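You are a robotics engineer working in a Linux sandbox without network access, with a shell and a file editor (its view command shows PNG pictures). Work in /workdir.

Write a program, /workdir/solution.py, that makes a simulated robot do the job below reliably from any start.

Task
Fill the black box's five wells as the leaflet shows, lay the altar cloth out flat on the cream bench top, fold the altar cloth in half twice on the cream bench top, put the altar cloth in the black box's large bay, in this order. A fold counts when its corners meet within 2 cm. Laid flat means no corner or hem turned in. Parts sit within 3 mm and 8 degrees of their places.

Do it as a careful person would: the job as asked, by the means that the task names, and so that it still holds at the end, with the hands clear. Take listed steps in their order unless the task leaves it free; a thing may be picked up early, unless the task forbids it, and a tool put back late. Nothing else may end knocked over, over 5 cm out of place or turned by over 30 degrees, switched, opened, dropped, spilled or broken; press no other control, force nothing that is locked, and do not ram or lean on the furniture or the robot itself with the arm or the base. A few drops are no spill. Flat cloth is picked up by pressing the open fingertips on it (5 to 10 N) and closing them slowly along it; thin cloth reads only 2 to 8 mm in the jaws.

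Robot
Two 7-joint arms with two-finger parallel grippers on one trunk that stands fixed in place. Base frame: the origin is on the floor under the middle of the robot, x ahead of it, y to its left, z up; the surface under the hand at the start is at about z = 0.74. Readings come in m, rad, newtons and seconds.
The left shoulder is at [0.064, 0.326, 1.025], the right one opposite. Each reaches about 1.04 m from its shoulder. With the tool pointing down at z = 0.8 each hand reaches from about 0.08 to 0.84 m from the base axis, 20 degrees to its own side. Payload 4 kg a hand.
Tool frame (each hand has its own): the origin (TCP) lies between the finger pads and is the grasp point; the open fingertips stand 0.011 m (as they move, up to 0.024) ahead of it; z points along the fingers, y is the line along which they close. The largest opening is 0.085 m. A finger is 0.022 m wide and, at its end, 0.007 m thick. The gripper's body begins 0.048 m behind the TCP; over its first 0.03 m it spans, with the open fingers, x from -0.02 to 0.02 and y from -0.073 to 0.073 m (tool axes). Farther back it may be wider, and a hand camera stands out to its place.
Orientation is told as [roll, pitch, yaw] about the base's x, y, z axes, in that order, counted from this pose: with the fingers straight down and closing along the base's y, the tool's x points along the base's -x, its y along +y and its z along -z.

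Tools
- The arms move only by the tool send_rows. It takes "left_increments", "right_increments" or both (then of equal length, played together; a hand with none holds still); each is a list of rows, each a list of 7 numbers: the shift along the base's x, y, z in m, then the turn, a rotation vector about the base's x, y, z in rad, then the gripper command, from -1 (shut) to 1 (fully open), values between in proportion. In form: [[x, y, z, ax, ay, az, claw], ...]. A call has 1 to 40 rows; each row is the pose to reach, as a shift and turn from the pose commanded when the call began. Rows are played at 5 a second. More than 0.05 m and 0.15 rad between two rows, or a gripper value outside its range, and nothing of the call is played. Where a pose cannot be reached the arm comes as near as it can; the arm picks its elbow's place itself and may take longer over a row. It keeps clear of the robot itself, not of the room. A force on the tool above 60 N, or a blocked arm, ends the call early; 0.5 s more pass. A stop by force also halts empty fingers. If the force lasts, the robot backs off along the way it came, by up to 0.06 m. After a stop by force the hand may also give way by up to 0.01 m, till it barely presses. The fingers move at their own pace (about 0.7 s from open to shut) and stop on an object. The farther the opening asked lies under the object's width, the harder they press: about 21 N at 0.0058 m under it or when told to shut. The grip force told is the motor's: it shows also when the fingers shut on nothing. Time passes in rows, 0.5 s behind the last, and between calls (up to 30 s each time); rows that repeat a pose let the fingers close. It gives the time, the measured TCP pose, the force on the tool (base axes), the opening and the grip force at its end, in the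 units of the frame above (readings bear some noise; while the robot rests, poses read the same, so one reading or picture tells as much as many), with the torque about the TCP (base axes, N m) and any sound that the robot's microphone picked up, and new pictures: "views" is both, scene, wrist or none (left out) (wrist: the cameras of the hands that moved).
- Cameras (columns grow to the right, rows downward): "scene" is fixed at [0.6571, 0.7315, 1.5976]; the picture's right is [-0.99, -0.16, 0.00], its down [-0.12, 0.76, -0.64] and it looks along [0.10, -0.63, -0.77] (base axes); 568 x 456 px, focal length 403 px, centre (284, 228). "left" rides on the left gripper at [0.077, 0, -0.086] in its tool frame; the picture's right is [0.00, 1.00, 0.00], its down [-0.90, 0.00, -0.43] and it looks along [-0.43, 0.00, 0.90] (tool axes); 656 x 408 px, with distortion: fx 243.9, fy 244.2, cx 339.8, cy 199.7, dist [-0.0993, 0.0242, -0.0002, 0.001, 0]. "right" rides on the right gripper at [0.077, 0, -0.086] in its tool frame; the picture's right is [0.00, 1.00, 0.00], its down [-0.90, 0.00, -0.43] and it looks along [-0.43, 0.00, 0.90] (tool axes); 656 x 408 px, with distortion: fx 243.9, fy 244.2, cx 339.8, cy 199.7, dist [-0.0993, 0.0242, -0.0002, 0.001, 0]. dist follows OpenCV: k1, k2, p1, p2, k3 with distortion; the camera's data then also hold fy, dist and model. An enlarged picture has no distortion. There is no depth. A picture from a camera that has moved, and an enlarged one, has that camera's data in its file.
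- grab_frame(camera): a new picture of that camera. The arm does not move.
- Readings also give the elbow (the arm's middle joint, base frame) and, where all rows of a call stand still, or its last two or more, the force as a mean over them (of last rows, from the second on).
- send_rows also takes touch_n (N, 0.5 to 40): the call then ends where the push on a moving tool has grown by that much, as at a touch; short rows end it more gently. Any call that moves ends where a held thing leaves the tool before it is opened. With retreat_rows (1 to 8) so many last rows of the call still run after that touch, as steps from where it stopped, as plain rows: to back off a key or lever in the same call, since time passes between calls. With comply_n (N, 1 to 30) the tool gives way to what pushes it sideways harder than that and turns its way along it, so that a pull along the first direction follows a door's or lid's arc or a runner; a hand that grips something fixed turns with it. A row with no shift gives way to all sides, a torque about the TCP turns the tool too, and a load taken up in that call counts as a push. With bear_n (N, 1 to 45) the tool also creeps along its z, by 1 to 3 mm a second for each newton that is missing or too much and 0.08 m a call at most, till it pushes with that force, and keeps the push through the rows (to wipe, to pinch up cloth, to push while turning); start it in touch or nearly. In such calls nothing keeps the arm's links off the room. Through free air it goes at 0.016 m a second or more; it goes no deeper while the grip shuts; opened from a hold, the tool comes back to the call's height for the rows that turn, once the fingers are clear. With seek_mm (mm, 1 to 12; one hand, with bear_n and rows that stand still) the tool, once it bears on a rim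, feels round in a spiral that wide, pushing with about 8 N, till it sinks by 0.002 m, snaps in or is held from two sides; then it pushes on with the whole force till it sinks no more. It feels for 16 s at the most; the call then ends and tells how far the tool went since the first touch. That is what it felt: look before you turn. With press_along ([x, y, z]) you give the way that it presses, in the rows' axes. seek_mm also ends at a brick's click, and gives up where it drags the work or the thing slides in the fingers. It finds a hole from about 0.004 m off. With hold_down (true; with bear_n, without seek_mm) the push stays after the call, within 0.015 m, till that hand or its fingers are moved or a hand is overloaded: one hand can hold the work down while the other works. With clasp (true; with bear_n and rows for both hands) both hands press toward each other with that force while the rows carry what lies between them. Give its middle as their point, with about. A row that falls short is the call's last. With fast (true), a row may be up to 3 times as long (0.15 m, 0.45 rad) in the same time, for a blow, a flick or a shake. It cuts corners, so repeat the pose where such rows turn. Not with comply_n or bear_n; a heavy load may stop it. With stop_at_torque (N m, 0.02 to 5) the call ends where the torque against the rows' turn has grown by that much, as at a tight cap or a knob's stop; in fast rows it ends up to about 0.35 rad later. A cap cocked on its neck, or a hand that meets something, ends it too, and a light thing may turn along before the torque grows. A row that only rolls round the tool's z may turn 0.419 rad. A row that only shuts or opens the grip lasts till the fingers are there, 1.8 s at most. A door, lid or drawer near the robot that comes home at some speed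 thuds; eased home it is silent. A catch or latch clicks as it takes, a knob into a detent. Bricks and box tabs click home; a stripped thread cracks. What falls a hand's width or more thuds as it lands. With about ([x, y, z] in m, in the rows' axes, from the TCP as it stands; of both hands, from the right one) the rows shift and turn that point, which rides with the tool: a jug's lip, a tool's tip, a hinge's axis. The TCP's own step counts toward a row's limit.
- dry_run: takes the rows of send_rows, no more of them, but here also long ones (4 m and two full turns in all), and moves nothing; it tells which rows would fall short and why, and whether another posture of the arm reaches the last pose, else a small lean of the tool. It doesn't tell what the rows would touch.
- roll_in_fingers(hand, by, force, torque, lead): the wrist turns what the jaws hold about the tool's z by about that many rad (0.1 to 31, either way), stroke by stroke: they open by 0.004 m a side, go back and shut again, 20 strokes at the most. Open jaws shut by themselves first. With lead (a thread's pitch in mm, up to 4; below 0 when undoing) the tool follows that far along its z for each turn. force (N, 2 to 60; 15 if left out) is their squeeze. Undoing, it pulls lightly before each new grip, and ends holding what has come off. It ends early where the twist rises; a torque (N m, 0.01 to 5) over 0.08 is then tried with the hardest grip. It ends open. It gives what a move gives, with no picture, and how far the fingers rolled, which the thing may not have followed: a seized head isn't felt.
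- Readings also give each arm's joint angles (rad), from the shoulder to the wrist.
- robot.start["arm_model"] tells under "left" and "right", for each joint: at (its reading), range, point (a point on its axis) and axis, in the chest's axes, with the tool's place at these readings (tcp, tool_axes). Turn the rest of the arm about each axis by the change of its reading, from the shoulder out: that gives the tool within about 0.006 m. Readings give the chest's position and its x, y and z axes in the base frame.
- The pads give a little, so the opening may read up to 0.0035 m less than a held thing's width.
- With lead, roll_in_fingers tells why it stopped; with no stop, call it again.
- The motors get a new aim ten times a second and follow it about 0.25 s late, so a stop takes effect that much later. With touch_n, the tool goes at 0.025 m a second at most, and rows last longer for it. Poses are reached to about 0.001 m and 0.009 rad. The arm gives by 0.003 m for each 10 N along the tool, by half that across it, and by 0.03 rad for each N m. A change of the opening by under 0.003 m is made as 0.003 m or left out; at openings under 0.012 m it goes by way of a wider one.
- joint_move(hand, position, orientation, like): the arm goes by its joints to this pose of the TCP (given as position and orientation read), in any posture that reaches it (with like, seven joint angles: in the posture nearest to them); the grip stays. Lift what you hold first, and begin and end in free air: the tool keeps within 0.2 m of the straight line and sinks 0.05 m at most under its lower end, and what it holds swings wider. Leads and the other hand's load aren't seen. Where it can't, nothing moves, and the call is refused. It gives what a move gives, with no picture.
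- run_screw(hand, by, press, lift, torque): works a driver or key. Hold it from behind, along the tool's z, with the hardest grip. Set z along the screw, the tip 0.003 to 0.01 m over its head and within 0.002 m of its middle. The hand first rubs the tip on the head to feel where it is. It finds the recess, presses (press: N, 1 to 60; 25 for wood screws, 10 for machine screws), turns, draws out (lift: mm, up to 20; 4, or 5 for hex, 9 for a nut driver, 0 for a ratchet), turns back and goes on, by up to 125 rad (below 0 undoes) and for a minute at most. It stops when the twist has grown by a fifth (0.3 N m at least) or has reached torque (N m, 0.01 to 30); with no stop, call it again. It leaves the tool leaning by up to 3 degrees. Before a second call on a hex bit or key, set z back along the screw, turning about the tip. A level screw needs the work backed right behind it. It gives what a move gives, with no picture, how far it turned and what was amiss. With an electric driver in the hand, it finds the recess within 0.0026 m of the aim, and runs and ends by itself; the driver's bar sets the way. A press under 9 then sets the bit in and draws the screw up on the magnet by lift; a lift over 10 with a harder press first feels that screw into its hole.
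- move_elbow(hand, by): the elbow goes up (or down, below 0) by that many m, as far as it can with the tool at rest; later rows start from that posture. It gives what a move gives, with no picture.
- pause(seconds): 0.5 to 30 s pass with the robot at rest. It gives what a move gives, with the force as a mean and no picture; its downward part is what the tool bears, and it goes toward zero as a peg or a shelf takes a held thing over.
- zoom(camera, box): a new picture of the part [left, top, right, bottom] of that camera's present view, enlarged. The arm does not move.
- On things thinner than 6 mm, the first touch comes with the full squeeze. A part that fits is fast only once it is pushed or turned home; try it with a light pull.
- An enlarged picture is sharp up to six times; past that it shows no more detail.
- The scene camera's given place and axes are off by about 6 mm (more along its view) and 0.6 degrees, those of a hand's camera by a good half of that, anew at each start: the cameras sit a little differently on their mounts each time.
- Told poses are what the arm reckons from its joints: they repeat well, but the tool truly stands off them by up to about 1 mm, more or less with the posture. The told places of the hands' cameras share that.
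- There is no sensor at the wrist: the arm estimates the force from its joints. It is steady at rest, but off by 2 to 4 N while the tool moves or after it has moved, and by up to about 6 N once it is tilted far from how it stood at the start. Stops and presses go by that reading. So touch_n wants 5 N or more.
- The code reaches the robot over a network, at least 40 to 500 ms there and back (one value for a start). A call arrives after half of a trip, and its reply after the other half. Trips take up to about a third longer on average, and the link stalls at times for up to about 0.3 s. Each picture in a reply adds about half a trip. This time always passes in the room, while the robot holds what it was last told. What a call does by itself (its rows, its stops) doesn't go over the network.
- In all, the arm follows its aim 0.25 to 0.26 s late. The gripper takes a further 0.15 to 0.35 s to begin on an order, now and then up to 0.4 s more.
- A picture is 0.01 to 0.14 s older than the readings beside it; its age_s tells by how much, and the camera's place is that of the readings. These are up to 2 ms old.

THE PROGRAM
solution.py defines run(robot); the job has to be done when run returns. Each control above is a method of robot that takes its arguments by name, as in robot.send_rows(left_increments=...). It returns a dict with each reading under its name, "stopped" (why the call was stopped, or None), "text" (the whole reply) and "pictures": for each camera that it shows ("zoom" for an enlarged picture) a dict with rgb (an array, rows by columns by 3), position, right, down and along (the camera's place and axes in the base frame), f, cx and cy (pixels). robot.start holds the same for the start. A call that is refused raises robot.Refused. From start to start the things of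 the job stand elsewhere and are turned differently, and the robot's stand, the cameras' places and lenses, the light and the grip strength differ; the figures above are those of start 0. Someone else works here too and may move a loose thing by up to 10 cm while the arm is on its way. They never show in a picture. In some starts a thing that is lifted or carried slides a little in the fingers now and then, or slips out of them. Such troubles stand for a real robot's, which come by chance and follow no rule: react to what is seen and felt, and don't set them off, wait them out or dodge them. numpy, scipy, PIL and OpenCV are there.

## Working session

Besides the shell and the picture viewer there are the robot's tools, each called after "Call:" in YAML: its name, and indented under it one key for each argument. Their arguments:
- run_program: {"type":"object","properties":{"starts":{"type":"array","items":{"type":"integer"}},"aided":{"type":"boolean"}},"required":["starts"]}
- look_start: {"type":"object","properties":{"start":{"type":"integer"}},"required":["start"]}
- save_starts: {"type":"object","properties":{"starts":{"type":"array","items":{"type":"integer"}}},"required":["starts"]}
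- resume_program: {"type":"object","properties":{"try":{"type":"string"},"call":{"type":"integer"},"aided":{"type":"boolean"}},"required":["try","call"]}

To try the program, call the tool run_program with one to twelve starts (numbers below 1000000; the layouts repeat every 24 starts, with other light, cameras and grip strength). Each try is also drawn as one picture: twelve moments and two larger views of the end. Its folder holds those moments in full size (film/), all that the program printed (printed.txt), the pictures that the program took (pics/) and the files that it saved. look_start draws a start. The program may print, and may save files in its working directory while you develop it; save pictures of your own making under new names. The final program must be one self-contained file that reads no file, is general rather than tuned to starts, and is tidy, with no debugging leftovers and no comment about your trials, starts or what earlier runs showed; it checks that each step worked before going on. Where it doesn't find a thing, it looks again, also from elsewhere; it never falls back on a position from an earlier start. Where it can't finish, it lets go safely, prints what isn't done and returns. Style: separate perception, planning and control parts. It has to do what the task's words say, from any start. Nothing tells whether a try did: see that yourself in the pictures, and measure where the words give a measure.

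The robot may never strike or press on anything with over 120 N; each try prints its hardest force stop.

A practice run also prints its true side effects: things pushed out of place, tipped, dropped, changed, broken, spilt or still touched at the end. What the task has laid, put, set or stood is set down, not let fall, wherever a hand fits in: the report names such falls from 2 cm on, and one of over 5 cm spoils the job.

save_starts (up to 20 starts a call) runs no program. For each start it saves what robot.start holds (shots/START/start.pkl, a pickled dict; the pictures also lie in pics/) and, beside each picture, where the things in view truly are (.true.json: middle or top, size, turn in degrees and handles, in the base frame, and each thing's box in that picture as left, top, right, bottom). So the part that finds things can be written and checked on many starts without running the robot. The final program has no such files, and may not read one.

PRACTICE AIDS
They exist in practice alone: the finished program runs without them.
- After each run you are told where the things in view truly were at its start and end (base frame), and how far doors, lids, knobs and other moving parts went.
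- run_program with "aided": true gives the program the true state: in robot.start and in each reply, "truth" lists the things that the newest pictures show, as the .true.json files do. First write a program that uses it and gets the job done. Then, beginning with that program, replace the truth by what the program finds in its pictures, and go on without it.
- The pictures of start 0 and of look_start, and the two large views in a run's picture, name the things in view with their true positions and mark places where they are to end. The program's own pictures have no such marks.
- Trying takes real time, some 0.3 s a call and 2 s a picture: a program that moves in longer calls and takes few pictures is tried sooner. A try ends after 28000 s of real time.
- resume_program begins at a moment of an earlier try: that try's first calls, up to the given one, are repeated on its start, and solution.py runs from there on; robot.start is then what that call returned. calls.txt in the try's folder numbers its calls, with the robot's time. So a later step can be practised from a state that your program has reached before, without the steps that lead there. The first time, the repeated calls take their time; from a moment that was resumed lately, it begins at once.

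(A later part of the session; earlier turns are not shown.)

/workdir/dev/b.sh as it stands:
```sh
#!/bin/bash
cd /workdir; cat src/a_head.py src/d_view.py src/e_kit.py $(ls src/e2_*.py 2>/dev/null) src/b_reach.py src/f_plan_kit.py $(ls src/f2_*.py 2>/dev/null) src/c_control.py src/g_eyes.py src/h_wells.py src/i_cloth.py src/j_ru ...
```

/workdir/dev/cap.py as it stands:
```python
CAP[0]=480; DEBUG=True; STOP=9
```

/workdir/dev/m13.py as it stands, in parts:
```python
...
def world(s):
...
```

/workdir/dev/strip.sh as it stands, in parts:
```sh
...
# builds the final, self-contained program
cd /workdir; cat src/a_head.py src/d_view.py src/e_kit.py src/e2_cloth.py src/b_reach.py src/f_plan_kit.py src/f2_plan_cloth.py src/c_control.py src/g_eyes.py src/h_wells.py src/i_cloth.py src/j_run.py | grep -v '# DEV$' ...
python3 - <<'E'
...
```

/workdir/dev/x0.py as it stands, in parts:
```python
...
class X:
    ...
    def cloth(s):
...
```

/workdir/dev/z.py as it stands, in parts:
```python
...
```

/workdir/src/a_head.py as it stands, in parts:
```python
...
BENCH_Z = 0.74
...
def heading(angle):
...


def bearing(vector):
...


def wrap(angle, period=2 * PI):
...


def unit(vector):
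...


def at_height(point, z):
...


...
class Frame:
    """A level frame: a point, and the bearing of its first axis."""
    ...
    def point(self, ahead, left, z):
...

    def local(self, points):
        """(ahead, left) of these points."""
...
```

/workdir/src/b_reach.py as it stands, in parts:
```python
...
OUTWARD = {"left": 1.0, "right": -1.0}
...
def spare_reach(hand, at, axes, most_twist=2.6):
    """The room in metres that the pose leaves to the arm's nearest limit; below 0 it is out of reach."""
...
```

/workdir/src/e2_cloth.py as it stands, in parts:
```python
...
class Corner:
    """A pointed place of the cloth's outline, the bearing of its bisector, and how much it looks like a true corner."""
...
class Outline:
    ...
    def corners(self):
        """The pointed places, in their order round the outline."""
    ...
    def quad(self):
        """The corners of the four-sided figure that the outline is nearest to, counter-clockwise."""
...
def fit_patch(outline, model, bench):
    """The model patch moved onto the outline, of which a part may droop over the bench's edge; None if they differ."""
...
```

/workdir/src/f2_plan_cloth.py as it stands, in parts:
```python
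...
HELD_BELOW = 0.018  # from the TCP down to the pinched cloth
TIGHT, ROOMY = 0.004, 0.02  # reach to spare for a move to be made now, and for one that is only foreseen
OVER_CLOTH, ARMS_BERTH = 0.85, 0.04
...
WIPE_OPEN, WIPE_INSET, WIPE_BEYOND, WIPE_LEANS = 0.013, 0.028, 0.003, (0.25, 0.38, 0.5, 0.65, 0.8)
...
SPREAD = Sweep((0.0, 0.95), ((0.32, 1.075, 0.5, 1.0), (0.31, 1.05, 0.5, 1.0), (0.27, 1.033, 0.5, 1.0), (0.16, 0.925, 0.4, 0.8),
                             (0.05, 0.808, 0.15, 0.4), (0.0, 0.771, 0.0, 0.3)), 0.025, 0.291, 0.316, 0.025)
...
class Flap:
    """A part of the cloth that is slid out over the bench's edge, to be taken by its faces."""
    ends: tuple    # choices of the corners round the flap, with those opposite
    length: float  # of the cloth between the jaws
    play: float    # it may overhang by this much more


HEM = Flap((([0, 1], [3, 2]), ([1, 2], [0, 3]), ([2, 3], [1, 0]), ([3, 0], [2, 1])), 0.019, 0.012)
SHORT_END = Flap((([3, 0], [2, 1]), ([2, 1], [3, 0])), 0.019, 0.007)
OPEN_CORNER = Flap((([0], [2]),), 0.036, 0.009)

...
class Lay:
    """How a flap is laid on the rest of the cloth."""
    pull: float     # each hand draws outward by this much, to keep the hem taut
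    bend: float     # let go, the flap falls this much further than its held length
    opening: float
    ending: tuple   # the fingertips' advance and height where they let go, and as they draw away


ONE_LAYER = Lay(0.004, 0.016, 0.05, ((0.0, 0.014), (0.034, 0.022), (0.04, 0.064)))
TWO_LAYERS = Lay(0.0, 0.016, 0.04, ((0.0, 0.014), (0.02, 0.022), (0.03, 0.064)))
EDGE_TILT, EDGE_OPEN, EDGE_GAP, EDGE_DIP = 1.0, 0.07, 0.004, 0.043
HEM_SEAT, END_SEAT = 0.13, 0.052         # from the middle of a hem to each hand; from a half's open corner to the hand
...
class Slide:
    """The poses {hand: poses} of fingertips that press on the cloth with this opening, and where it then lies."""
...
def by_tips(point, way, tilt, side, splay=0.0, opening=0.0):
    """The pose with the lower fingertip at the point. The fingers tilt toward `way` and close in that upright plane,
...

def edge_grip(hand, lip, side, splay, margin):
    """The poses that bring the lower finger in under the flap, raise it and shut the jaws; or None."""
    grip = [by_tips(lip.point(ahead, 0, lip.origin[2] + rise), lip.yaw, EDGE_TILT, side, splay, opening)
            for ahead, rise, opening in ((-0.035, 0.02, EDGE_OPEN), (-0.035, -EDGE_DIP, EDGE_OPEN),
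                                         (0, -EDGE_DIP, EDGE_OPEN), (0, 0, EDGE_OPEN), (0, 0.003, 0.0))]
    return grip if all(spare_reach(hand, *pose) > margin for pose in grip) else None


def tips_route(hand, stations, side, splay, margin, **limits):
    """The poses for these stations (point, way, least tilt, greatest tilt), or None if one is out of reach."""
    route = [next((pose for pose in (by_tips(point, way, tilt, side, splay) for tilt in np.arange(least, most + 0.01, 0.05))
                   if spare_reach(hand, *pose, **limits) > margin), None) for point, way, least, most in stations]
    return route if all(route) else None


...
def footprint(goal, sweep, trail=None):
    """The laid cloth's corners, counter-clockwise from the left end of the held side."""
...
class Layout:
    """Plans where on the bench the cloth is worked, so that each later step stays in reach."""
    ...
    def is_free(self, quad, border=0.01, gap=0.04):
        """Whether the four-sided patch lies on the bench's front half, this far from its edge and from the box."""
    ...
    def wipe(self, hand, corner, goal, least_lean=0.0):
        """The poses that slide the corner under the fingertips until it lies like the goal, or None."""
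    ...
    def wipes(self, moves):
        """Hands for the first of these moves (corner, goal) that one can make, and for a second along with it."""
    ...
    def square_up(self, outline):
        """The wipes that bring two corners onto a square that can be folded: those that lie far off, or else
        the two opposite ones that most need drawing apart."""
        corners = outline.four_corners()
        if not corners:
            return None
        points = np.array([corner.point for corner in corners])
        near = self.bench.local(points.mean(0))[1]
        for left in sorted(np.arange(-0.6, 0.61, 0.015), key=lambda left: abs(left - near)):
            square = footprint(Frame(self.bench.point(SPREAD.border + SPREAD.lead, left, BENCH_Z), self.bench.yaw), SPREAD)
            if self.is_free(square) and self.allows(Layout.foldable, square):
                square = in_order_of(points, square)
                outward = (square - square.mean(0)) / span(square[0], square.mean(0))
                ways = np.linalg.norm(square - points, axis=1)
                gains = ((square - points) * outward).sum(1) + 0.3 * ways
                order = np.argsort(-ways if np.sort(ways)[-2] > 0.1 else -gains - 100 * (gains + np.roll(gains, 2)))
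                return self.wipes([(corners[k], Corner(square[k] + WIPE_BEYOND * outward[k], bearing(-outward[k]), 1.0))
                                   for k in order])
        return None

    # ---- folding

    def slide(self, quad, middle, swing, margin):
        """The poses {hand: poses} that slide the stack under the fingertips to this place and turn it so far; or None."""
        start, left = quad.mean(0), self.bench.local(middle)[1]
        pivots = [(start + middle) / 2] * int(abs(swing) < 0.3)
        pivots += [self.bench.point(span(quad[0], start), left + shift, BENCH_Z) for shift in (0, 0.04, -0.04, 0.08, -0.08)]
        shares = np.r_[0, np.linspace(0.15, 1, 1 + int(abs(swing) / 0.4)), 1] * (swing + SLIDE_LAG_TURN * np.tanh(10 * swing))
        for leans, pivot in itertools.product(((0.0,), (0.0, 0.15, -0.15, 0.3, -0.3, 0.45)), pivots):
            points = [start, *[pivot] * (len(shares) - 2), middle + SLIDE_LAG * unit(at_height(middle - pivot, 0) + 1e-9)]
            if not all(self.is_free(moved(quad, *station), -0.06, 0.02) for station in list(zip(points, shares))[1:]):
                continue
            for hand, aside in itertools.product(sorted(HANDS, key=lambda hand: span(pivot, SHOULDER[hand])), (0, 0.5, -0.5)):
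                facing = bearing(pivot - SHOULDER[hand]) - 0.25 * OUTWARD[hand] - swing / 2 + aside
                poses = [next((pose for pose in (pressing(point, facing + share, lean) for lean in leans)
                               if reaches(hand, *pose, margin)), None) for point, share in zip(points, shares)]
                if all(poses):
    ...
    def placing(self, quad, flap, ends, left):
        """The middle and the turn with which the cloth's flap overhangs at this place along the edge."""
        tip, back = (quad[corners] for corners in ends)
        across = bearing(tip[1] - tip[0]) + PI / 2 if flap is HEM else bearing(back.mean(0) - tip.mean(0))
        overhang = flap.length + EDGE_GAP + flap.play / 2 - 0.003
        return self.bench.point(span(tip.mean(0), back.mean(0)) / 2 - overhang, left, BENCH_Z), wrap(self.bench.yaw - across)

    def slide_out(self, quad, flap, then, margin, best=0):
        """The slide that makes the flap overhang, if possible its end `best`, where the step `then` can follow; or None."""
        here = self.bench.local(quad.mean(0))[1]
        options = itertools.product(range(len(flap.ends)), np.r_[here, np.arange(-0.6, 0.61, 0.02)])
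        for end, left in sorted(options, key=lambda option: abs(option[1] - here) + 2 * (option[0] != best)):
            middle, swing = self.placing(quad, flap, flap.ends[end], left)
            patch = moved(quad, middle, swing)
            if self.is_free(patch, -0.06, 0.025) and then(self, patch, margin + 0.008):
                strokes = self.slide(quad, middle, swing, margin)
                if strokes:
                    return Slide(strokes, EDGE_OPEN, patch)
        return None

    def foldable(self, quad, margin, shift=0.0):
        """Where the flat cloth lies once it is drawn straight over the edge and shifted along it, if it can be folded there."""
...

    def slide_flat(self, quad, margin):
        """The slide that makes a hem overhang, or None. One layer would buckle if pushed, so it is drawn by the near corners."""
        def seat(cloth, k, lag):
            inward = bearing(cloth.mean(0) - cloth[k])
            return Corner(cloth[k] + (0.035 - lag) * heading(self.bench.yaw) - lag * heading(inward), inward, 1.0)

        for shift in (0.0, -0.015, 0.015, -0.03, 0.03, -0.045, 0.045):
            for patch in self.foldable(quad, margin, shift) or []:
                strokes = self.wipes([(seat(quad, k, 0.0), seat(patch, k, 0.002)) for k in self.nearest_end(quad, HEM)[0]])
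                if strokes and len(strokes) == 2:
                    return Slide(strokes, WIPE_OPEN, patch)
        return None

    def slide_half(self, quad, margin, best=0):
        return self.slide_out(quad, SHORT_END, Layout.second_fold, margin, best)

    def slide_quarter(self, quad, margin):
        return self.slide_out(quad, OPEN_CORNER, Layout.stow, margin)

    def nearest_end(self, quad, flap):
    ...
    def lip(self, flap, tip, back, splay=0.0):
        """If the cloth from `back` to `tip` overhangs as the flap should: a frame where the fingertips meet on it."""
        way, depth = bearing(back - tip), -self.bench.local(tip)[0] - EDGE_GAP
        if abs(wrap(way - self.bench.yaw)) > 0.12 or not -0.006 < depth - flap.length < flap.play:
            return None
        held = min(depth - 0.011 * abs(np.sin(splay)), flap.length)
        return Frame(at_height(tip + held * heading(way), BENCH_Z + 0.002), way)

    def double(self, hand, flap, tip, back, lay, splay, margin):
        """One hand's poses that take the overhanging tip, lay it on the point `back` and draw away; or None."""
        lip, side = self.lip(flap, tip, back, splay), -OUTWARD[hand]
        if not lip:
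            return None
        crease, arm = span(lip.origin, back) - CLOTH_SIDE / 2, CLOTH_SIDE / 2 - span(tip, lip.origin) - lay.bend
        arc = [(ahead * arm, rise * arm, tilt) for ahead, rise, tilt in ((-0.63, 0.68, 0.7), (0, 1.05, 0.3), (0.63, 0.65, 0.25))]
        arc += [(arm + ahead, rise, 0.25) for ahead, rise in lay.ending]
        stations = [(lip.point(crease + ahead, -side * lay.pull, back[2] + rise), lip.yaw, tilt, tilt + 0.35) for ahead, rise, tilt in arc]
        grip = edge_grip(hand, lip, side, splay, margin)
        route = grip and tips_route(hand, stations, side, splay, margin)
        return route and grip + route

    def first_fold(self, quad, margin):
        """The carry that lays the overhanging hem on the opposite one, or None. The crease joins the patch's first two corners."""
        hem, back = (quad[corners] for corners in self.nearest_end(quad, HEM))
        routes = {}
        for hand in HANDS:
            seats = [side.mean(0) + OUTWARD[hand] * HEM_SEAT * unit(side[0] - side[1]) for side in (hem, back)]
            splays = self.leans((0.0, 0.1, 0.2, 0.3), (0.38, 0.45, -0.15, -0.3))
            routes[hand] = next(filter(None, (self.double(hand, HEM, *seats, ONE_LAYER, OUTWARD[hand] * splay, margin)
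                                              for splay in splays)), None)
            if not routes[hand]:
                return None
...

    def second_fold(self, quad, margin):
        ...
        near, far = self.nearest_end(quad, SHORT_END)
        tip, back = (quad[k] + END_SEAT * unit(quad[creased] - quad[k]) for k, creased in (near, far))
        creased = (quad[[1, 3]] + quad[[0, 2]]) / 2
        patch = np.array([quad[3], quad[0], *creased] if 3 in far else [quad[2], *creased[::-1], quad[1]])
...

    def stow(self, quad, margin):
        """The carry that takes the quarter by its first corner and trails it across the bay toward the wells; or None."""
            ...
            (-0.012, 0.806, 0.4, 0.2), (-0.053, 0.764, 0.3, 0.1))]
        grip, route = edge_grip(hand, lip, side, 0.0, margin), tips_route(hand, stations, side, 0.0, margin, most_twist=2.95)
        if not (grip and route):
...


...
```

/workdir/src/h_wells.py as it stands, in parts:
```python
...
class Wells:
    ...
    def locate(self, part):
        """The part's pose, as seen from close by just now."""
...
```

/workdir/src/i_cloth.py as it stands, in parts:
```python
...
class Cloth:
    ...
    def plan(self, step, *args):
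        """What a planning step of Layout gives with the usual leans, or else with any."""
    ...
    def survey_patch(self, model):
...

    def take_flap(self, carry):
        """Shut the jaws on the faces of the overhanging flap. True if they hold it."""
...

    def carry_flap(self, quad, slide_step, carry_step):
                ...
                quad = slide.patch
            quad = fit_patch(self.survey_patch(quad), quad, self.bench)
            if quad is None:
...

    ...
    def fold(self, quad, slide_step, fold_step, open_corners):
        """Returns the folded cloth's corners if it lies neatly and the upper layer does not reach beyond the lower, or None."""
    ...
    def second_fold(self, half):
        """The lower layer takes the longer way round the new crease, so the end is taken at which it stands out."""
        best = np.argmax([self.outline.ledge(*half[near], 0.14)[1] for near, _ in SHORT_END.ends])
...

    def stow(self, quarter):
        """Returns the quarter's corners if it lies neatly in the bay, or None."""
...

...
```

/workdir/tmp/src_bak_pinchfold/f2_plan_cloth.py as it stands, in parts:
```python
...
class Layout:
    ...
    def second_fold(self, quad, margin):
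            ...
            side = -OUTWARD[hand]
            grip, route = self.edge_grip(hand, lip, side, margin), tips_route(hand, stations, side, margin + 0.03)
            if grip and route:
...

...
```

View /workdir/tmp/b.png

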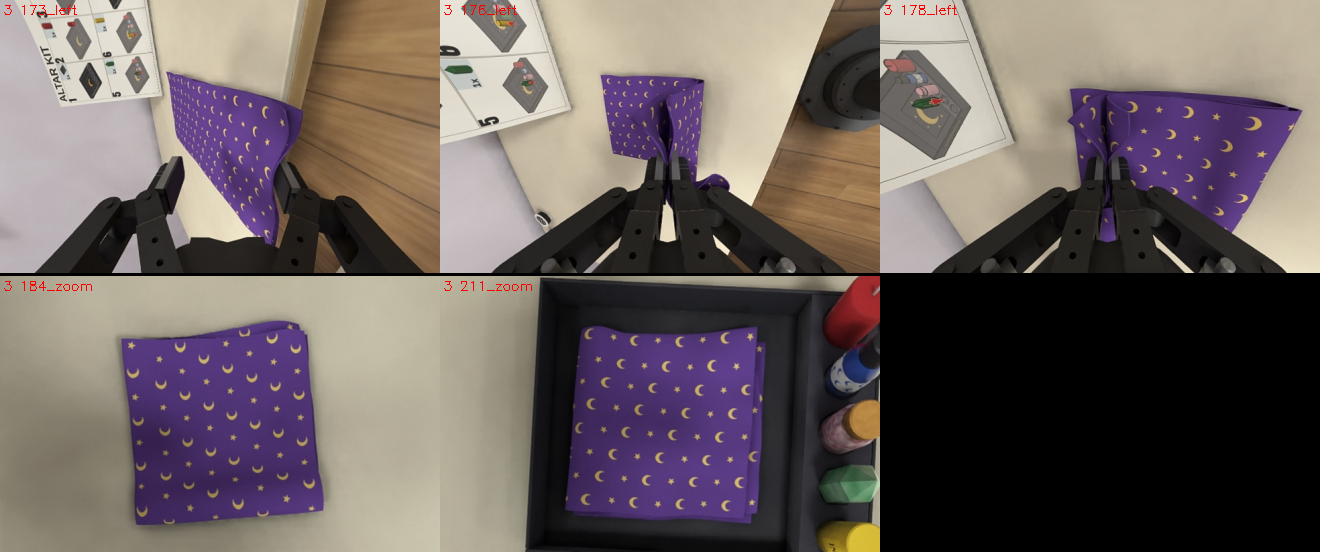

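View /workdir/tmp/a.png

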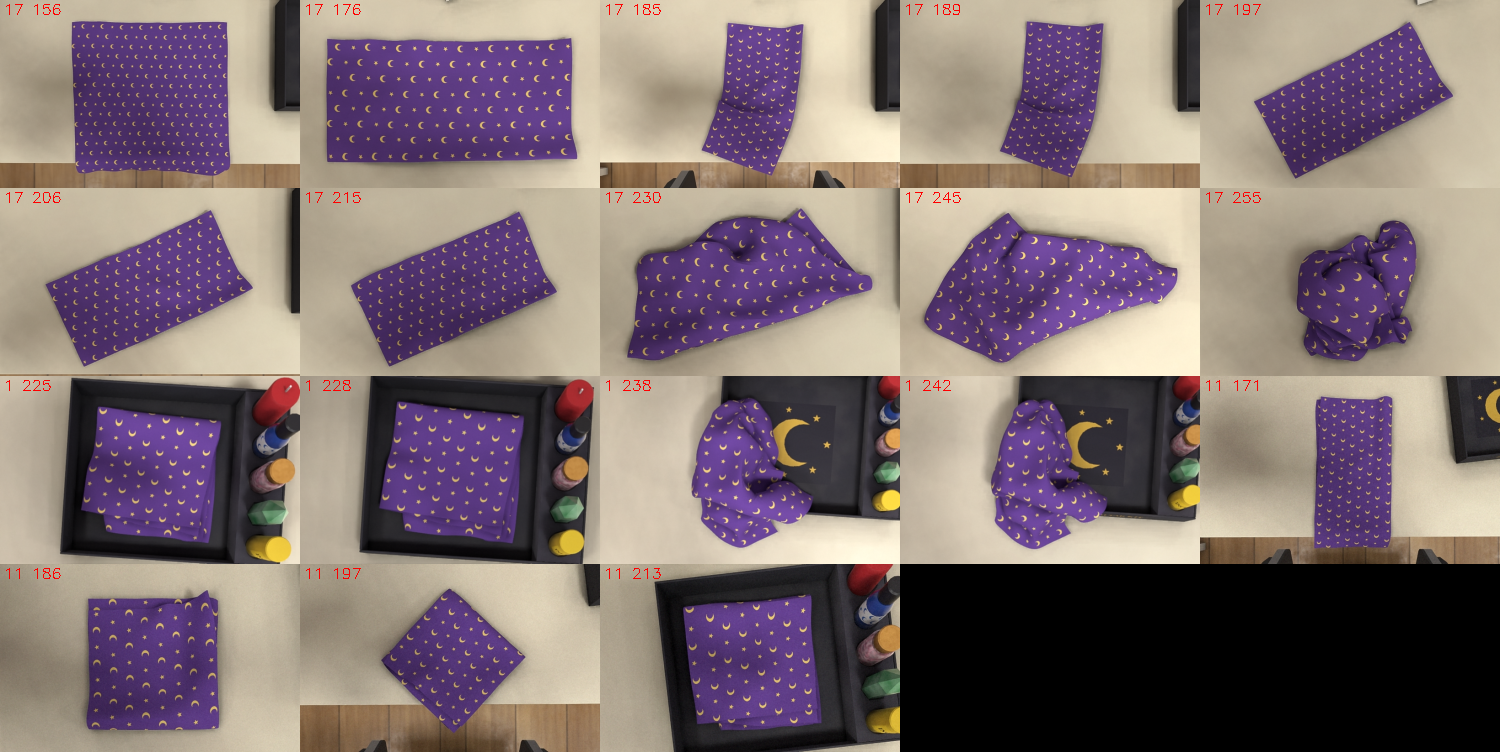

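```bash
cd /workdir; for s in 14 22; do grep -E "wipe |flat\?|spread|stretched|eased|fit|carry|stop|rest|BERTH|AGAIN" runs/099_start$s/log.txt | cut -c1-165 | head -42; echo; done;  python3 dev/z.py 6 250 099_start14:0:18 099_start22:0:12
```

```text
[134.8] flat? False 0.33 dep 0.126 (807 402 m0.6) (647 277 m1.0) (700 229 m1.0) (851 305 m0.7) (848 379 m0.7)
[134.8] wipe {'left': ([0.718, 0.25], [0.703, 0.067])}
[150.4] flat? False 0.65 dep 0.098 (642 443 m1.0) (565 292 m0.9) (699 44 m1.0) (890 258 m0.9)
[150.4] spread 0.245 {'left': ([0.599, 0.294], 0.05, (0.35)), 'right': ([0.705, 0.079], 1.41, (0.35))}
[168.0] eased [0.0029, 0.0021]
[170.9] stretched 0.2442 [([ 0.3,  0.2, -0.2]), ([0.1, 1.1, 0.6])] [0.0015, 0.0021]
[179.6] stop stopped in row 17 (left hand): the held thing left the tool; the commanded pose is now the measured one []
[182.6] released open 0.97 top 0.757 (908 282 1) (612 293 1) (560 4 12) (857 -30 1) 296 446 316 294 405 299
[184.9] released open 0.98 top 0.753 (908 283 1) (612 293 1) (555 7 4) (857 -30 1) 296 448 317 292 405 304
[190.3] flat? False 0.94 dep 0.012 (907 281 m1.0) (557 8 m0.8) (856 -28 m0.9)
[190.3] spread 0.375 {'right': ([0.583, 0.031], 0.73, (0.35)), 'left': ([0.879, 0.259], 0.66, (0.6))}
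[208.8] eased [0.0025, 0.0029]
[211.9] stretched 0.3742 [([-0.4,  0.4,  2. ]), ([ 0.3,  0.6, -0.3])] [0.0029, 0.0025]
[222.7] released open 0.55 top 0.76 (820 422 1) (628 202 1) (818 -21 6) (629 200 1) 292 443 293 293 2 291
[226.2] flat? False 0.53 dep 0.104 (823 422 m0.2) (822 -21 m0.4)
[226.2] spread 0.245 {'left': ([0.813, 0.388], 0.78, (0.35)), 'right': ([0.65, 0.209], 0.34, (0.35))}
[248.8] eased [0.0029, 0.0015]
[252.5] stretched 0.2429 [([-0.8,  0. , -0.5]), ([-0.1,  0.3, -1.9])] [0.0029, 0.0015]
[263.3] released open 0.82 top 0.778 (575 374 1) (551 92 1) (834 63 4) (823 375 1) 283 405 248 284 393 312
[268.1] flat? False 0.79 dep 0.039 (822 373 m1.0) (580 375 m0.3) (834 63 m1.0)
[285.1] eased [0.0029]
[296.9] released open 0.31 top 0.774 (704 401 1) (705 148 1) (708 -38 1) (704 157 2) 253 439 244 186 9 195
[300.5] flat? False 0.28 dep 0.046 (710 -37 m0.1) (757 181 m0.8)
[300.5] spread 0.375 {'right': ([0.703, -0.003], 1.76, (0.35)), 'left': ([0.701, 0.367], -1.72, (0.35))}
[314.9] eased [0.0029, 0.0025]
[317.9] stretched 0.3738 [([-0.9, -0.7,  0.6]), ([-0.3,  1.2,  0.3])] [0.0025, 0.0029]
[327.8] released open 0.52 top 0.762 (807 421 21) (639 210 3) (827 -15 1) (621 198 6) 270 437 291 293 22 296
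[332.1] flat? False 0.49 dep 0.103 (830 429 m0.2) (623 199 m0.8) (830 -12 m0.5)
[332.1] spread 0.245 {'left': ([0.813, 0.397], 0.96, (0.35)), 'right': ([0.658, 0.201], 0.08, (0.6))}
[349.1] eased [0.0097, 0.0021]
[353.1] stretched 0.2426 [([-1.3, -1.3,  0.3]), ([ 1.6,  1.3, -0.4])] [0.0032, 0.0021]
[360.1] stop stopped in row 9 (right hand): the held thing left the tool; the commanded pose is now the measured one []
[371.1] released open 0.52 top 0.786 (645 369 1) (738 213 1) (861 108 1) (850 401 1) 182 339 207 162 219 293
[378.5] flat? False 0.48 dep 0.090 (637 384 m0.8) (860 110 m1.0)
[396.6] eased [0.0029]
[408.9] released open 0.38 top 0.77 (784 399 1) (677 201 1) (686 -26 6) (656 210 1) 225 436 228 227 23 238
[412.6] flat? False 0.35 dep 0.058 (782 400 m0.4) (688 -27 m0.2)
[412.6] spread 0.375 {'right': ([0.694, 0.007], 1.39, (0.35)), 'left': ([0.774, 0.366], 1.28, (0.35))}
[430.8] eased [0.0032, 0.0036]
[433.8] stretched 0.3739 [([ 0. , -0.2,  1. ]), ([ 0. ,  1.3, -1.2])] [0.0036, 0.0032]
[443.7] released open 0.48 top 0.765 (823 433 16) (637 197 1) (822 -15 3) (645 218 11) 301 448 279 281 25 293
[447.3] flat? False 0.46 dep 0.094 (827 438 m0.7) (638 198 m0.7)

[145.9] flat? False 0.33 dep 0.126 (844 478 m0.7) (803 500 m0.6) (643 376 m1.0) (697 327 m1.0) (847 403 m0.7)
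[145.9] wipe {'left': ([0.716, 0.347], [0.702, 0.165])}
[162.0] flat? False 0.67 dep 0.111 (898 382 m0.8) (637 539 m1.0) (561 383 m1.0) (696 147 m0.8)
[162.0] wipe {'right': ([0.589, 0.384], [0.582, -0.021]), 'left': ([0.649, 0.514], [0.582, 0.259])}
[178.4] flat? False 0.86 dep 0.151 (784 330 m0.9) (554 262 m0.8) (571 -46 m0.5) (868 35 m0.7)
[178.4] wipe {'right': ([0.844, 0.05], [0.862, -0.022]), 'left': ([0.575, 0.243], [0.582, 0.259])}
[191.5] flat? True 0.97 dep 0.007 (877 272 m0.8) (564 275 m1.0) (572 -35 m0.6) (879 -35 m0.6)
[191.5] carry first_fold None [[0.0237, 0.2769], [0.027, -0.037], [0.344, -0.0389], [0.3395, 0.2744]]
[191.5] wipe {'left': ([0.618, 0.256], [0.565, 0.229]), 'right': ([0.621, -0.018], [0.565, -0.048])}
[203.8] fit [0.6622, 0.0911, 0.0088] [0.0008, 0.0024, 0.0044]
[203.8] carry first_fold None [[-0.0367, 0.2503], [-0.034, -0.0636], [0.2831, -0.0659], [0.279, 0.2474]]
[203.8] wipe {'left': ([0.558, 0.23], [0.565, 0.232]), 'right': ([0.56, -0.045], [0.565, -0.045])}
[214.3] fit [0.6623, 0.0913, 0.0079] [0.0008, 0.0021, 0.0041]
[214.3] carry first_fold None [[-0.0365, 0.2507], [-0.034, -0.0633], [0.2831, -0.0659], [0.2793, 0.2474]]
[214.3] wipe {'left': ([0.558, 0.23], [0.565, 0.233]), 'right': ([0.56, -0.044], [0.565, -0.045])}
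[225.2] fit [0.6619, 0.0916, 0.0065] [0.0008, 0.0021, 0.0042]
[225.2] carry first_fold None [[-0.0366, 0.2513], [-0.0346, -0.0627], [0.2825, -0.0658], [0.2791, 0.2475]]
[225.2] wipe {'left': ([0.558, 0.231], [0.565, 0.218]), 'right': ([0.559, -0.044], [0.565, -0.059])}
[236.1] fit [0.6643, 0.0815, 0.0393] [0.0008, 0.002, 0.0033]
[236.1] carry first_fold None [[-0.0393, 0.2358], [-0.027, -0.0779], [0.29, -0.0706], [0.2764, 0.2424]]
[236.1] wipe {'left': ([0.556, 0.216], [0.565, 0.223]), 'right': ([0.566, -0.058], [0.565, -0.054])}
[247.6] fit [0.6629, 0.0829, 0.0183] [0.0008, 0.0019, 0.0034]
[247.6] carry first_fold None [[-0.0375, 0.2407], [-0.0317, -0.0732], [0.2854, -0.0726], [0.2783, 0.2407]]
[247.6] wipe {'left': ([0.557, 0.22], [0.565, 0.224]), 'right': ([0.562, -0.054], [0.565, -0.053])}
[258.8] fit [0.6625, 0.0827, 0.0171] [0.0009, 0.002, 0.0029]
[258.8] AGAIN after 1
[260.8] flat? False 0.94 dep 0.012 (818 236 m0.9) (823 -71 m0.5)
[273.7] eased [0.0]
[275.9] released open 0.95 top 0.764 (531 254 1) (527 -60 -9) (836 -56 1) (814 250 1) 314 435 283 309 423 307
[279.8] flat? False 0.93 dep 0.012 (811 248 m1.0) (531 254 m1.0) (832 -55 m0.7)
[279.8] spread 0.375 {'right': ([0.807, -0.031], -0.26, (0.6)), 'left': ([0.554, 0.228], -0.83, (0.35))}
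[292.7] eased [0.0024, 0.0027]
[296.1] stretched 0.3746 [([0.4, 1.2, 0.5]), ([0. , 0.7, 1.1])] [0.0027, 0.0024]
[306.1] released open 0.52 top 0.76 (809 375 10) (611 152 1) (812 -67 9) (618 148 4) 298 442 297 297 9 290
[310.0] flat? False 0.50 dep 0.102 (816 376 m0.7) (610 151 m0.9) (815 -70 m0.4)
[310.0] spread 0.245 {'left': ([0.645, 0.152], 0.02, (0.35)), 'right': ([0.809, -0.035], 1.23, (0.6))}
[327.1] eased [0.0019, 0.0027]
[329.9] stretched 0.2443 [([ 1.9,  2.2, -0.3]), ([-2.8,  0.1, -0.2])] [0.0011, 0.0024]
[337.7] stop stopped in row 17 (left hand): the held thing left the tool; the commanded pose is now the measured one []
[339.9] released open 0.9 top 0.782 (881 240 1) (574 237 1) (575 -45 42) (850 -74 1) 307 420 316 285 416 280
[342.2] released open 0.91 top 0.766 (881 240 1) (574 237 1) (557 -52 26) (850 -75 1) 307 437 317 291 417 295
[344.9] flat? False 0.87 dep 0.029 (878 238 m1.0) (573 236 m0.7) (554 -62 m0.4) (848 -73 m1.0)

25 (785, 1500, 3)
```

View /workdir/tmp/a.png

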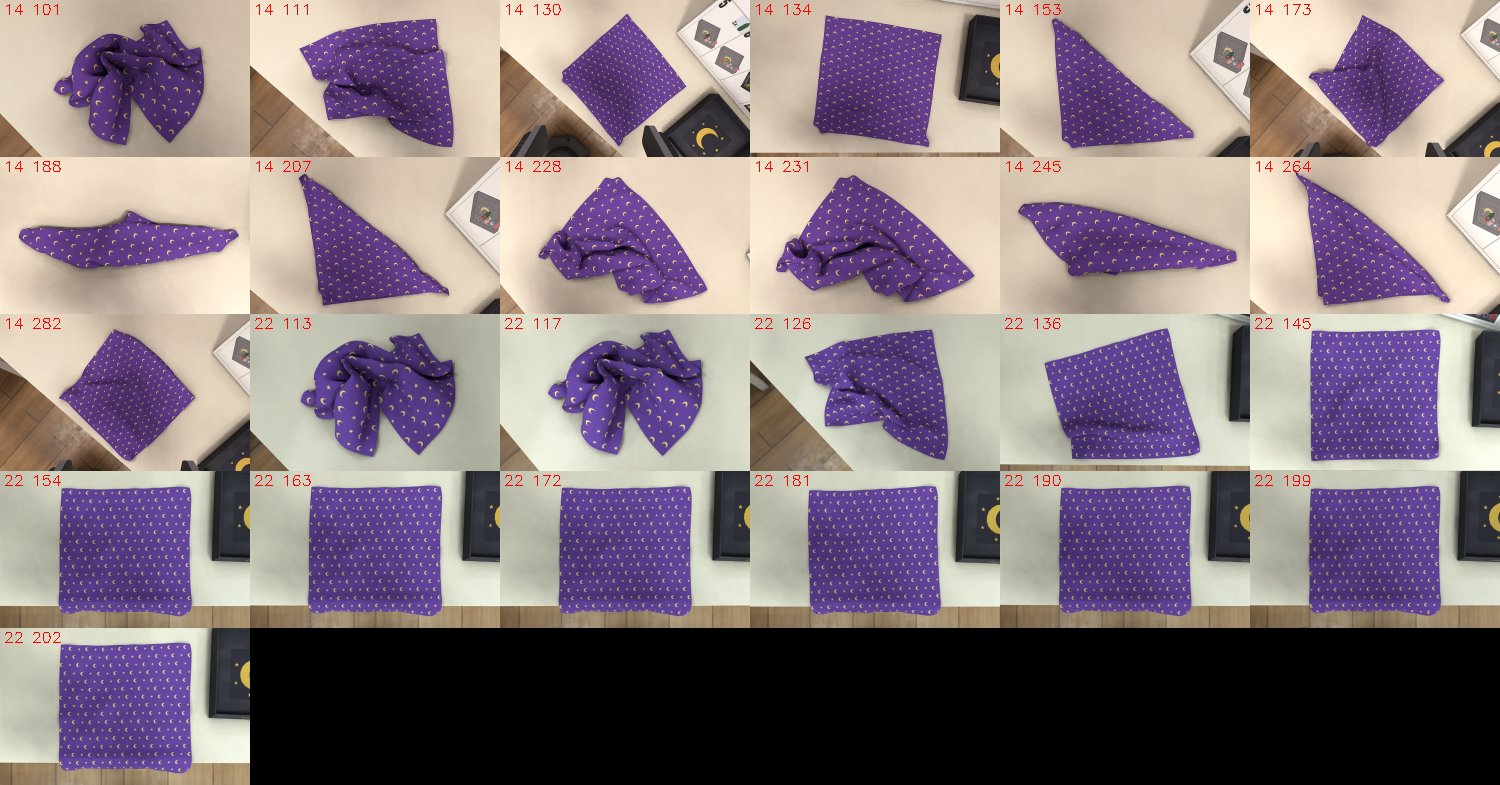

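```bash
cd /workdir; grep -h "flap" runs/099_*/log.txt | sed -E 's/\(\[[^]]*\]\)//g' | tr '\n' ' '; echo; grep -E "^\[2[6-9]" runs/099_start4/log.txt | cut -c1-150; grep -h "carry .* \['" runs/099_*/log.txt | cut -c9-130
```

```text
[249.1] flap [('left', 0.0025, ), ('right', 0.0022, )] [338.2] flap [('left', 0.0029, )] [396.0] flap [('right', 0.0058, )] [205.9] flap [('left', 0.0019, ), ('right', 0.0019, )] [259.5] flap [('left', 0.0029, )] [310.3] flap [('right', 0.0051, )] [255.7] flap [('left', 0.002, ), ('right', 0.002, )] [218.6] flap [('left', 0.0015, ), ('right', 0.002, )] [274.1] flap [('left', 0.0024, )] [329.1] flap [('right', 0.0053, )] [189.0] flap [('left', 0.0029, ), ('right', 0.0017, )] [243.5] flap [('left', 0.0024, )] [294.8] flap [('right', 0.0048, )] [378.8] flap [('left', 0.0019, ), ('right', 0.0019, )] [431.4] flap [('left', 0.0024, )] [211.0] flap [('left', 0.0016, ), ('right', 0.002, )] [265.0] flap [('left', 0.0023, )] [317.6] flap [('right', 0.0047, )] [229.5] flap [('left', 0.0019, ), ('right', 0.0017, )] [290.4] flap [('left', 0.0029, )] [346.5] flap [('right', 0.0048, )] [205.4] flap [('left', 0.0024, ), ('right', 0.0019, )] [259.3] flap [('left', 0.0027, )] [312.3] flap [('right', 0.0057, )] [250.1] flap [('left', 0.0023, ), ('right', 0.0021, )] [311.7] flap [('left', 0.0027, )] [369.8] flap [('right', 0.0053, )] [217.1] flap [('left', 0.0024, ), ('right', 0.002, )] [271.6] flap [('left', 0.0028, )] [324.9] flap [('right', 0.0043, )] 
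[268.1] wiped open 0.51 top 0.752 (522 156 -3) (831 141 11) (829 147 1) (524 151 -6) 310 307 6 12 308 305
[269.5] stop stopped in row 3 (left hand): the held thing left the tool; the commanded pose is now the measured one []
[269.5] by way of rest True
[278.2] survey open 0.51 top 0.752 (519 155 -5) (828 141 10) (826 148 1) (522 151 -9) 310 307 6 12 307 304
[278.2] fit [0.6694, 0.0708, -0.0105] [0.0009, 0.0029, 0.0054]
[278.2] carry second_fold ['left'] [[-0.033, -0.0061], [0.285, -0.0086], [0.2905, 0.1464], [-0.025, 0.1505]]
[290.4] flap [('left', 0.0029, ([ 0.8, -1.5,  2.3]))]
[290.4]  open 0.51 top 0.757 (514 153 15) (827 141 10) (825 148 1) (514 148 5) 313 311 11 12 313 311
[293.9] lifted True open 0.3 top 0.894 (663 151 150) (827 141 10) (825 148 1) (658 147 147) 216 220 7 12 218 222
[293.9] [([-0.1, -1.3, -1.4])]
[297.0] laid True open 0.26 top 0.789 (805 144 43) (831 143 11) (828 149 1) (794 140 40) 41 48 12 12 47 53
[297.0] [([-1.1, -0.3, -1.2])]
carry first_fold ['left', 'right'] [[-0.0254, 0.2276], [-0.0275, -0.0827], [0.2882, -0.0867], [0.283, 0.2239]]
carry second_fold ['left'] [[-0.0421, -0.008], [0.2752, -0.036], [0.2918, 0.1178], [-0.0215, 0.1485]]
carry stow ['right'] [[-0.0431, 0.0468], [0.0614, -0.0726], [0.1771, 0.0393], [0.0778, 0.1567]]
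carry first_fold ['left', 'right'] [[-0.0259, 0.1791], [-0.0297, -0.1305], [0.2889, -0.1341], [0.2828, 0.1776]]
carry second_fold ['left'] [[-0.0346, -0.0569], [0.2839, -0.061], [0.2883, 0.0959], [-0.0268, 0.0998]]
carry stow ['right'] [[-0.0424, 0.0156], [0.0711, -0.0933], [0.1807, 0.0212], [0.0625, 0.1314]]
carry first_fold ['left', 'right'] [[-0.0301, -0.1046], [0.2856, -0.0947], [0.2874, 0.2175], [-0.0246, 0.2085]]
carry first_fold ['left', 'right'] [[-0.0268, 0.1929], [-0.0318, -0.121], [0.2827, -0.1343], [0.2867, 0.1791]]
carry second_fold ['left'] [[-0.033, -0.0564], [0.2821, -0.0529], [0.2902, 0.1015], [-0.0276, 0.1017]]
carry stow ['right'] [[-0.0458, 0.0249], [0.0693, -0.0815], [0.1799, 0.0304], [0.0629, 0.1389]]
carry first_fold ['left', 'right'] [[-0.0276, 0.2301], [-0.0298, -0.0819], [0.2869, -0.0874], [0.2808, 0.2262]]
carry second_fold ['left'] [[-0.0351, -0.006], [0.2835, -0.0149], [0.2884, 0.1404], [-0.0237, 0.1517]]
carry stow ['right'] [[-0.0434, 0.0659], [0.075, -0.0388], [0.1819, 0.075], [0.0647, 0.1823]]
carry first_fold ['left', 'right'] [[-0.0255, -0.0725], [0.2869, -0.0816], [0.2867, 0.2325], [-0.0278, 0.2429]]
carry second_fold ['left'] [[0.289, 0.1613], [-0.0312, 0.1595], [-0.0285, 0.0022], [0.2893, 0.0038]]
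carry stow ['right'] [[-0.0471, 0.0792], [0.0677, -0.0342], [0.1828, 0.0737], [0.0738, 0.1874]]
carry first_fold ['left', 'right'] [[-0.0279, 0.2227], [-0.0287, -0.0876], [0.2838, -0.1028], [0.2837, 0.2104]]
carry second_fold ['left'] [[0.2867, 0.147], [-0.0304, 0.1257], [-0.0214, -0.0301], [0.2935, -0.0091]]
carry stow ['right'] [[-0.0439, 0.073], [0.062, -0.0437], [0.1839, 0.0548], [0.0852, 0.179]]
carry first_fold ['left', 'right'] [[-0.0284, 0.2413], [-0.0306, -0.0755], [0.2853, -0.083], [0.2854, 0.23]]
carry second_fold ['left'] [[-0.033, -0.0061], [0.285, -0.0086], [0.2905, 0.1464], [-0.025, 0.1505]]
carry stow ['right'] [[-0.0384, 0.0728], [0.0753, -0.0384], [0.184, 0.0745], [0.0644, 0.1856]]
carry first_fold ['left', 'right'] [[-0.0291, 0.2113], [-0.0339, -0.0994], [0.2824, -0.106], [0.2815, 0.2063]]
carry second_fold ['left'] [[-0.0344, -0.0229], [0.2833, -0.0259], [0.2877, 0.1272], [-0.0239, 0.1348]]
carry stow ['right'] [[-0.0409, 0.0528], [0.0676, -0.0577], [0.1808, 0.0531], [0.0687, 0.1637]]
carry first_fold ['left', 'right'] [[-0.0267, 0.2245], [-0.0258, -0.0823], [0.2873, -0.0865], [0.2806, 0.2257]]
carry second_fold ['left'] [[0.2911, 0.1489], [-0.0249, 0.1447], [-0.0246, -0.0116], [0.2877, -0.0074]]
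carry stow ['right'] [[-0.045, 0.0681], [0.0642, -0.0433], [0.1801, 0.0607], [0.0764, 0.1782]]
carry first_fold ['left', 'right'] [[-0.0304, 0.1776], [-0.0327, -0.1342], [0.285, -0.1352], [0.2782, 0.1775]]
carry second_fold ['left'] [[-0.0364, -0.0554], [0.2833, -0.0722], [0.2885, 0.0833], [-0.0209, 0.1004]]
carry stow ['right'] [[-0.0432, 0.009], [0.0735, -0.1011], [0.1794, 0.0131], [0.0685, 0.1184]]
```

```bash
cd /workdir; grep -n "ROOMY\|\.play\|functools" src/*.py; python3 - <<'E'
p='src/f2_plan_cloth.py'; s=open(p).read()
def rep(a,b):
    global s
    assert a in s,a
    s=s.replace(a,b)
rep('''    ends: tuple    # choices of the corners round the flap, with those opposite
    length: float  # of the cloth between the jaws
    play: float    # it may overhang by this much more
''','''    ends: tuple    # choices of the corners round the flap, with those opposite; the best first
    length: float  # of the cloth between the jaws
''')
rep("([3, 0], [2, 1])), 0.019, 0.012)","([3, 0], [2, 1])), 0.019)")
rep("SHORT_END = Flap((([3, 0], [2, 1]), ([2, 1], [3, 0])), 0.019, 0.007)","SHORT_END = Flap((([2, 1], [3, 0]), ([3, 0], [2, 1])), 0.019)")
rep("0.036, 0.009)","0.036)")
rep("EDGE_TILT, EDGE_OPEN, EDGE_GAP, EDGE_DIP = 1.0, 0.07, 0.004, 0.043","EDGE_TILT, EDGE_OPEN, EDGE_GAP, EDGE_DIP, EDGE_PLAY = 1.0, 0.07, 0.004, 0.043, 0.018")
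rep('''    pull: float     # each hand draws outward by this much, to keep the hem taut
''','''    pull: float     # each hand draws outward by this much, to keep the hem taut
    aside: float    # the flap is laid this far to one side, since the next step shifts it back
''')
rep("Lay(0.004, 0.016,","Lay(0.004, 0.005, 0.016,"); rep("Lay(0.0, 0.016,","Lay(0.0, 0.005, 0.016,")
a=s.index("def edge_grip("); b=s.index("def tips_route(")
s=s[:a]+s[b:]
rep('''        if abs(wrap(way - self.bench.yaw)) > 0.12 or not -0.006 < depth - flap.length < flap.play:
            return None
        held = min(depth - 0.011 * abs(np.sin(splay)), flap.length)
        return Frame(at_height(tip + held * heading(way), BENCH_Z + 0.002), way)
''','''        if abs(wrap(way - self.bench.yaw)) > 0.12 or not -0.006 < depth - flap.length < EDGE_PLAY:
            return None
        return Frame(at_height(tip + min(self.room(tip, splay), flap.length) * heading(way), BENCH_Z + 0.002), way)

    def room(self, point, splay):
        """How far a fingertip can go on from this point toward the bench's edge."""
        return -self.bench.local(point)[0] - EDGE_GAP - 0.011 * abs(np.sin(splay))

    def edge_grip(self, hand, lip, side, splay, margin):
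        """The poses that bring the lower finger in under the drooping flap, raise it and shut the jaws; or None."""
        inmost = self.room(lip.origin, splay)
        grip = [by_tips(lip.point(ahead, 0, lip.origin[2] + rise), lip.yaw, EDGE_TILT, side, splay, opening)
                for ahead, rise, opening in ((-0.033, 0.02, EDGE_OPEN), (-0.033, -EDGE_DIP, EDGE_OPEN),
                                             (inmost, -EDGE_DIP, EDGE_OPEN), (inmost, 0, EDGE_OPEN), (0, 0.003, 0.0))]
        return grip if all(spare_reach(hand, *pose) > margin for pose in grip) else None
''')
rep("way, depth = bearing(back - tip), -self.bench.local(tip)[0] - EDGE_GAP","way, depth = bearing(back - tip), self.room(tip, 0.0)")
rep("grip = edge_grip(hand","grip = self.edge_grip(hand"); rep("grip, route = edge_grip(hand","grip, route = self.edge_grip(hand")
rep("overhang = flap.length + EDGE_GAP + flap.play / 2 - 0.003","overhang = flap.length + EDGE_GAP + 0.002")
rep('''    def slide_out(self, quad, flap, then, margin, best=0):
        """The slide that makes the flap overhang, if possible its end `best`, where the step `then` can follow; or None."""''','''    def slide_out(self, quad, flap, then, margin):
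        """The slide that makes the flap overhang where the step `then` can follow, or None."""''')
rep("+ 2 * (option[0] != best)):","+ 2 * option[0]):")
a=s.index("    def slide_flat(self"); b=s.index("    def slide_quarter(self")
s=s[:a]+'''    def slide_flat(self, quad, margin):
        """The slide that makes a hem overhang, or None. One layer would buckle if pushed, so it is drawn by two corners."""
        def seat(cloth, k, beyond):
            inward = bearing(cloth.mean(0) - cloth[k])
            return Corner(cloth[k] + 0.035 * (k in near) * heading(self.bench.yaw) - beyond * heading(inward), inward, 1.0)

        near, far = self.nearest_end(quad, HEM)
        leading = far if self.room(quad[near].mean(0), 0.0) > HEM.length + EDGE_PLAY / 2 else near
        for shift in (0.0, -0.015, 0.015, -0.03, 0.03, -0.045, 0.045):
            for patch in self.foldable(quad, margin, shift) or []:
                strokes = self.wipes([(seat(quad, k, 0.0), seat(patch, k, 0.002)) for k in leading])
                if strokes and len(strokes) == 2:
                    return Slide(strokes, WIPE_OPEN, patch)
        return None

    def slide_half(self, quad, margin):
        return self.slide_out(quad, SHORT_END, Layout.second_fold, margin)

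'''+s[b:]
rep('''            seats = [side.mean(0) + OUTWARD[hand] * HEM_SEAT * unit(side[0] - side[1]) for side in (hem, back)]
''','''            seats = [side.mean(0) + (OUTWARD[hand] * HEM_SEAT + aside) * unit(side[0] - side[1])
                     for side, aside in ((hem, 0.0), (back, ONE_LAYER.aside))]
''')
rep('''        tip, back = (quad[k] + END_SEAT * unit(quad[creased] - quad[k]) for k, creased in (near, far))
''','''        tip, back = (quad[k] + (END_SEAT - aside) * unit(quad[creased] - quad[k])
                     for (k, creased), aside in ((near, 0.0), (far, TWO_LAYERS.aside)))
''')
rep("(0.38, 0.45, -0.15, -0.3))","(0.38, 0.45, 0.52, -0.15, -0.3))")
rep("TIGHT, ROOMY = 0.004, 0.02 ","TIGHT, ROOMY = 0.004, 0.012")
rep("if self.is_free(square) and self.allows","if self.is_free(square, gap=0.03) and self.allows")
open(p,'w').write(s)
p='src/i_cloth.py'; s=open(p).read()
a=s.index('''        """The lower layer takes the longer way round the new crease'''); b=s.index("    def stow(self, quarter)")
s=s[:a]+'''        return self.fold(half, Layout.slide_half, Layout.second_fold, [0])

'''+s[b:]
open(p,'w').write(s)
E
cat > dev/m22.py <<'E'
from m13 import *
for s in map(int,sys.argv[1:]):
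    bench,box,c=world(s); out=[]
    for usual in (True,False):
        L=Layout(bench,box,'right',usual); row=''
        for left in np.arange(-0.12,0.3,0.015):
            sq=footprint(Frame(bench.point(SPREAD.border+SPREAD.lead,left,BENCH_Z),bench.yaw),SPREAD)
            row+='.' if not L.is_free(sq,gap=0.03) else '#' if L.foldable(sq,ROOMY) and L.slide_flat(sq,TIGHT) else '!' if L.foldable(sq,ROOMY) else '+' if L.slide_flat(sq,TIGHT) else '-'
        out.append(row)
    print('%2d'%s,*out)
E
cd dev; time python3 m22.py $(seq 0 23)
```

```text
src/a_head.py:2:import functools
src/d_view.py:112:    @functools.cached_property
src/e_kit.py:159:    @functools.cached_property
src/f2_plan_cloth.py:9:TIGHT, ROOMY = 0.004, 0.02  # reach to spare for a move to be made now, and for one that is only foreseen
src/f2_plan_cloth.py:261:            self.foreseen[key] = bool(step(self, quad, ROOMY))
src/f2_plan_cloth.py:415:        overhang = flap.length + EDGE_GAP + flap.play / 2 - 0.003
src/f2_plan_cloth.py:462:        if abs(wrap(way - self.bench.yaw)) > 0.12 or not -0.006 < depth - flap.length < flap.play:
src/i_cloth.py:306:        return self.fold(half, functools.partial(Layout.slide_half, best=best), Layout.second_fold, [0])
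 0 .........###++++------------ .........######++++---------
 1 ...........####++++--------- ...........#######++++------
 2 ....###########++++--------- ....##############++++------
 3 .....##########++++--------- .....#############++++------
 4 .........######++++--------- .........#########++++------
 5 ......#########++++--------- ......############++++------
 6 ...........#++++------------ ...........####++++---------
 7 ......#########++++--------- ......############++++------
 8 ..........##++++------------ ..........#####++++---------
 9 ......######++++------------ ......#########++++---------
10 ........#######++++--------- ........##########++++------
11 .........###++++------------ .........######++++---------
12 ..........##++++------------ ..........#####++++---------
13 ....++######++++------------ ....###########++++---------
14 ................+++--------- ................##++++------
15 ......######++++------------ ......#########++++---------
16 .................----------- .................-----------
17 ........#######++++--------- ........##########++++------
18 ......######++++------------ ......#########++++---------
19 .....+######++++------------ .....##########++++---------
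20 ..........#####++++--------- ..........########++++------
21 ...........####++++--------- ...........#######++++------
22 ..............#++++--------- ..............####++++------
23 ...........####++++--------- ...........#######++++------
real	0m50.215s
user	0m50.025s
sys	0m0.191s
```

```bash
cd /workdir; python3 - <<'E'
p='src/f2_plan_cloth.py'; s=open(p).read()
def rep(a,b):
    global s
    assert a in s,a
    s=s.replace(a,b)
rep('''    # ---- folding

''','''    # ---- folding

    def straighten(self, outline):
        """The wipe that draws a kink out of the stack by its far corner, or None."""
        tip = max(outline.points[list(outline.farthest)], key=lambda point: self.bench.local(point)[0])
        inward = bearing(outline.middle - tip)
        return self.wipes([(Corner(tip, inward, 1.0), Corner(tip - 0.06 * heading(inward), inward, 1.0))])

''')
open(p,'w').write(s)
p='src/i_cloth.py'; s=open(p).read()
rep('''    def take_flap(self''','''    def locate(self, model):
        """The corners of the cloth, which may overhang. If it has lost the model's shape, it is drawn straight; or None."""
        for tries_left in (2, 1, 0):
            outline = self.survey_patch(model)
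            quad = fit_patch(outline, model, self.bench)
            wipes = quad is None and tries_left and self.plan(Layout.straighten, outline)
            if not wipes:
                return quad
            self.wipe(wipes)

    def take_flap(self''')
rep("quad = fit_patch(self.survey_patch(quad), quad, self.bench)","quad = self.locate(quad)")
open(p,'w').write(s)
E
sed -i 's/DEBUG=True/DEBUG=False/' dev/cap.py; dev/b.sh cap
```

```text
(no output)
```

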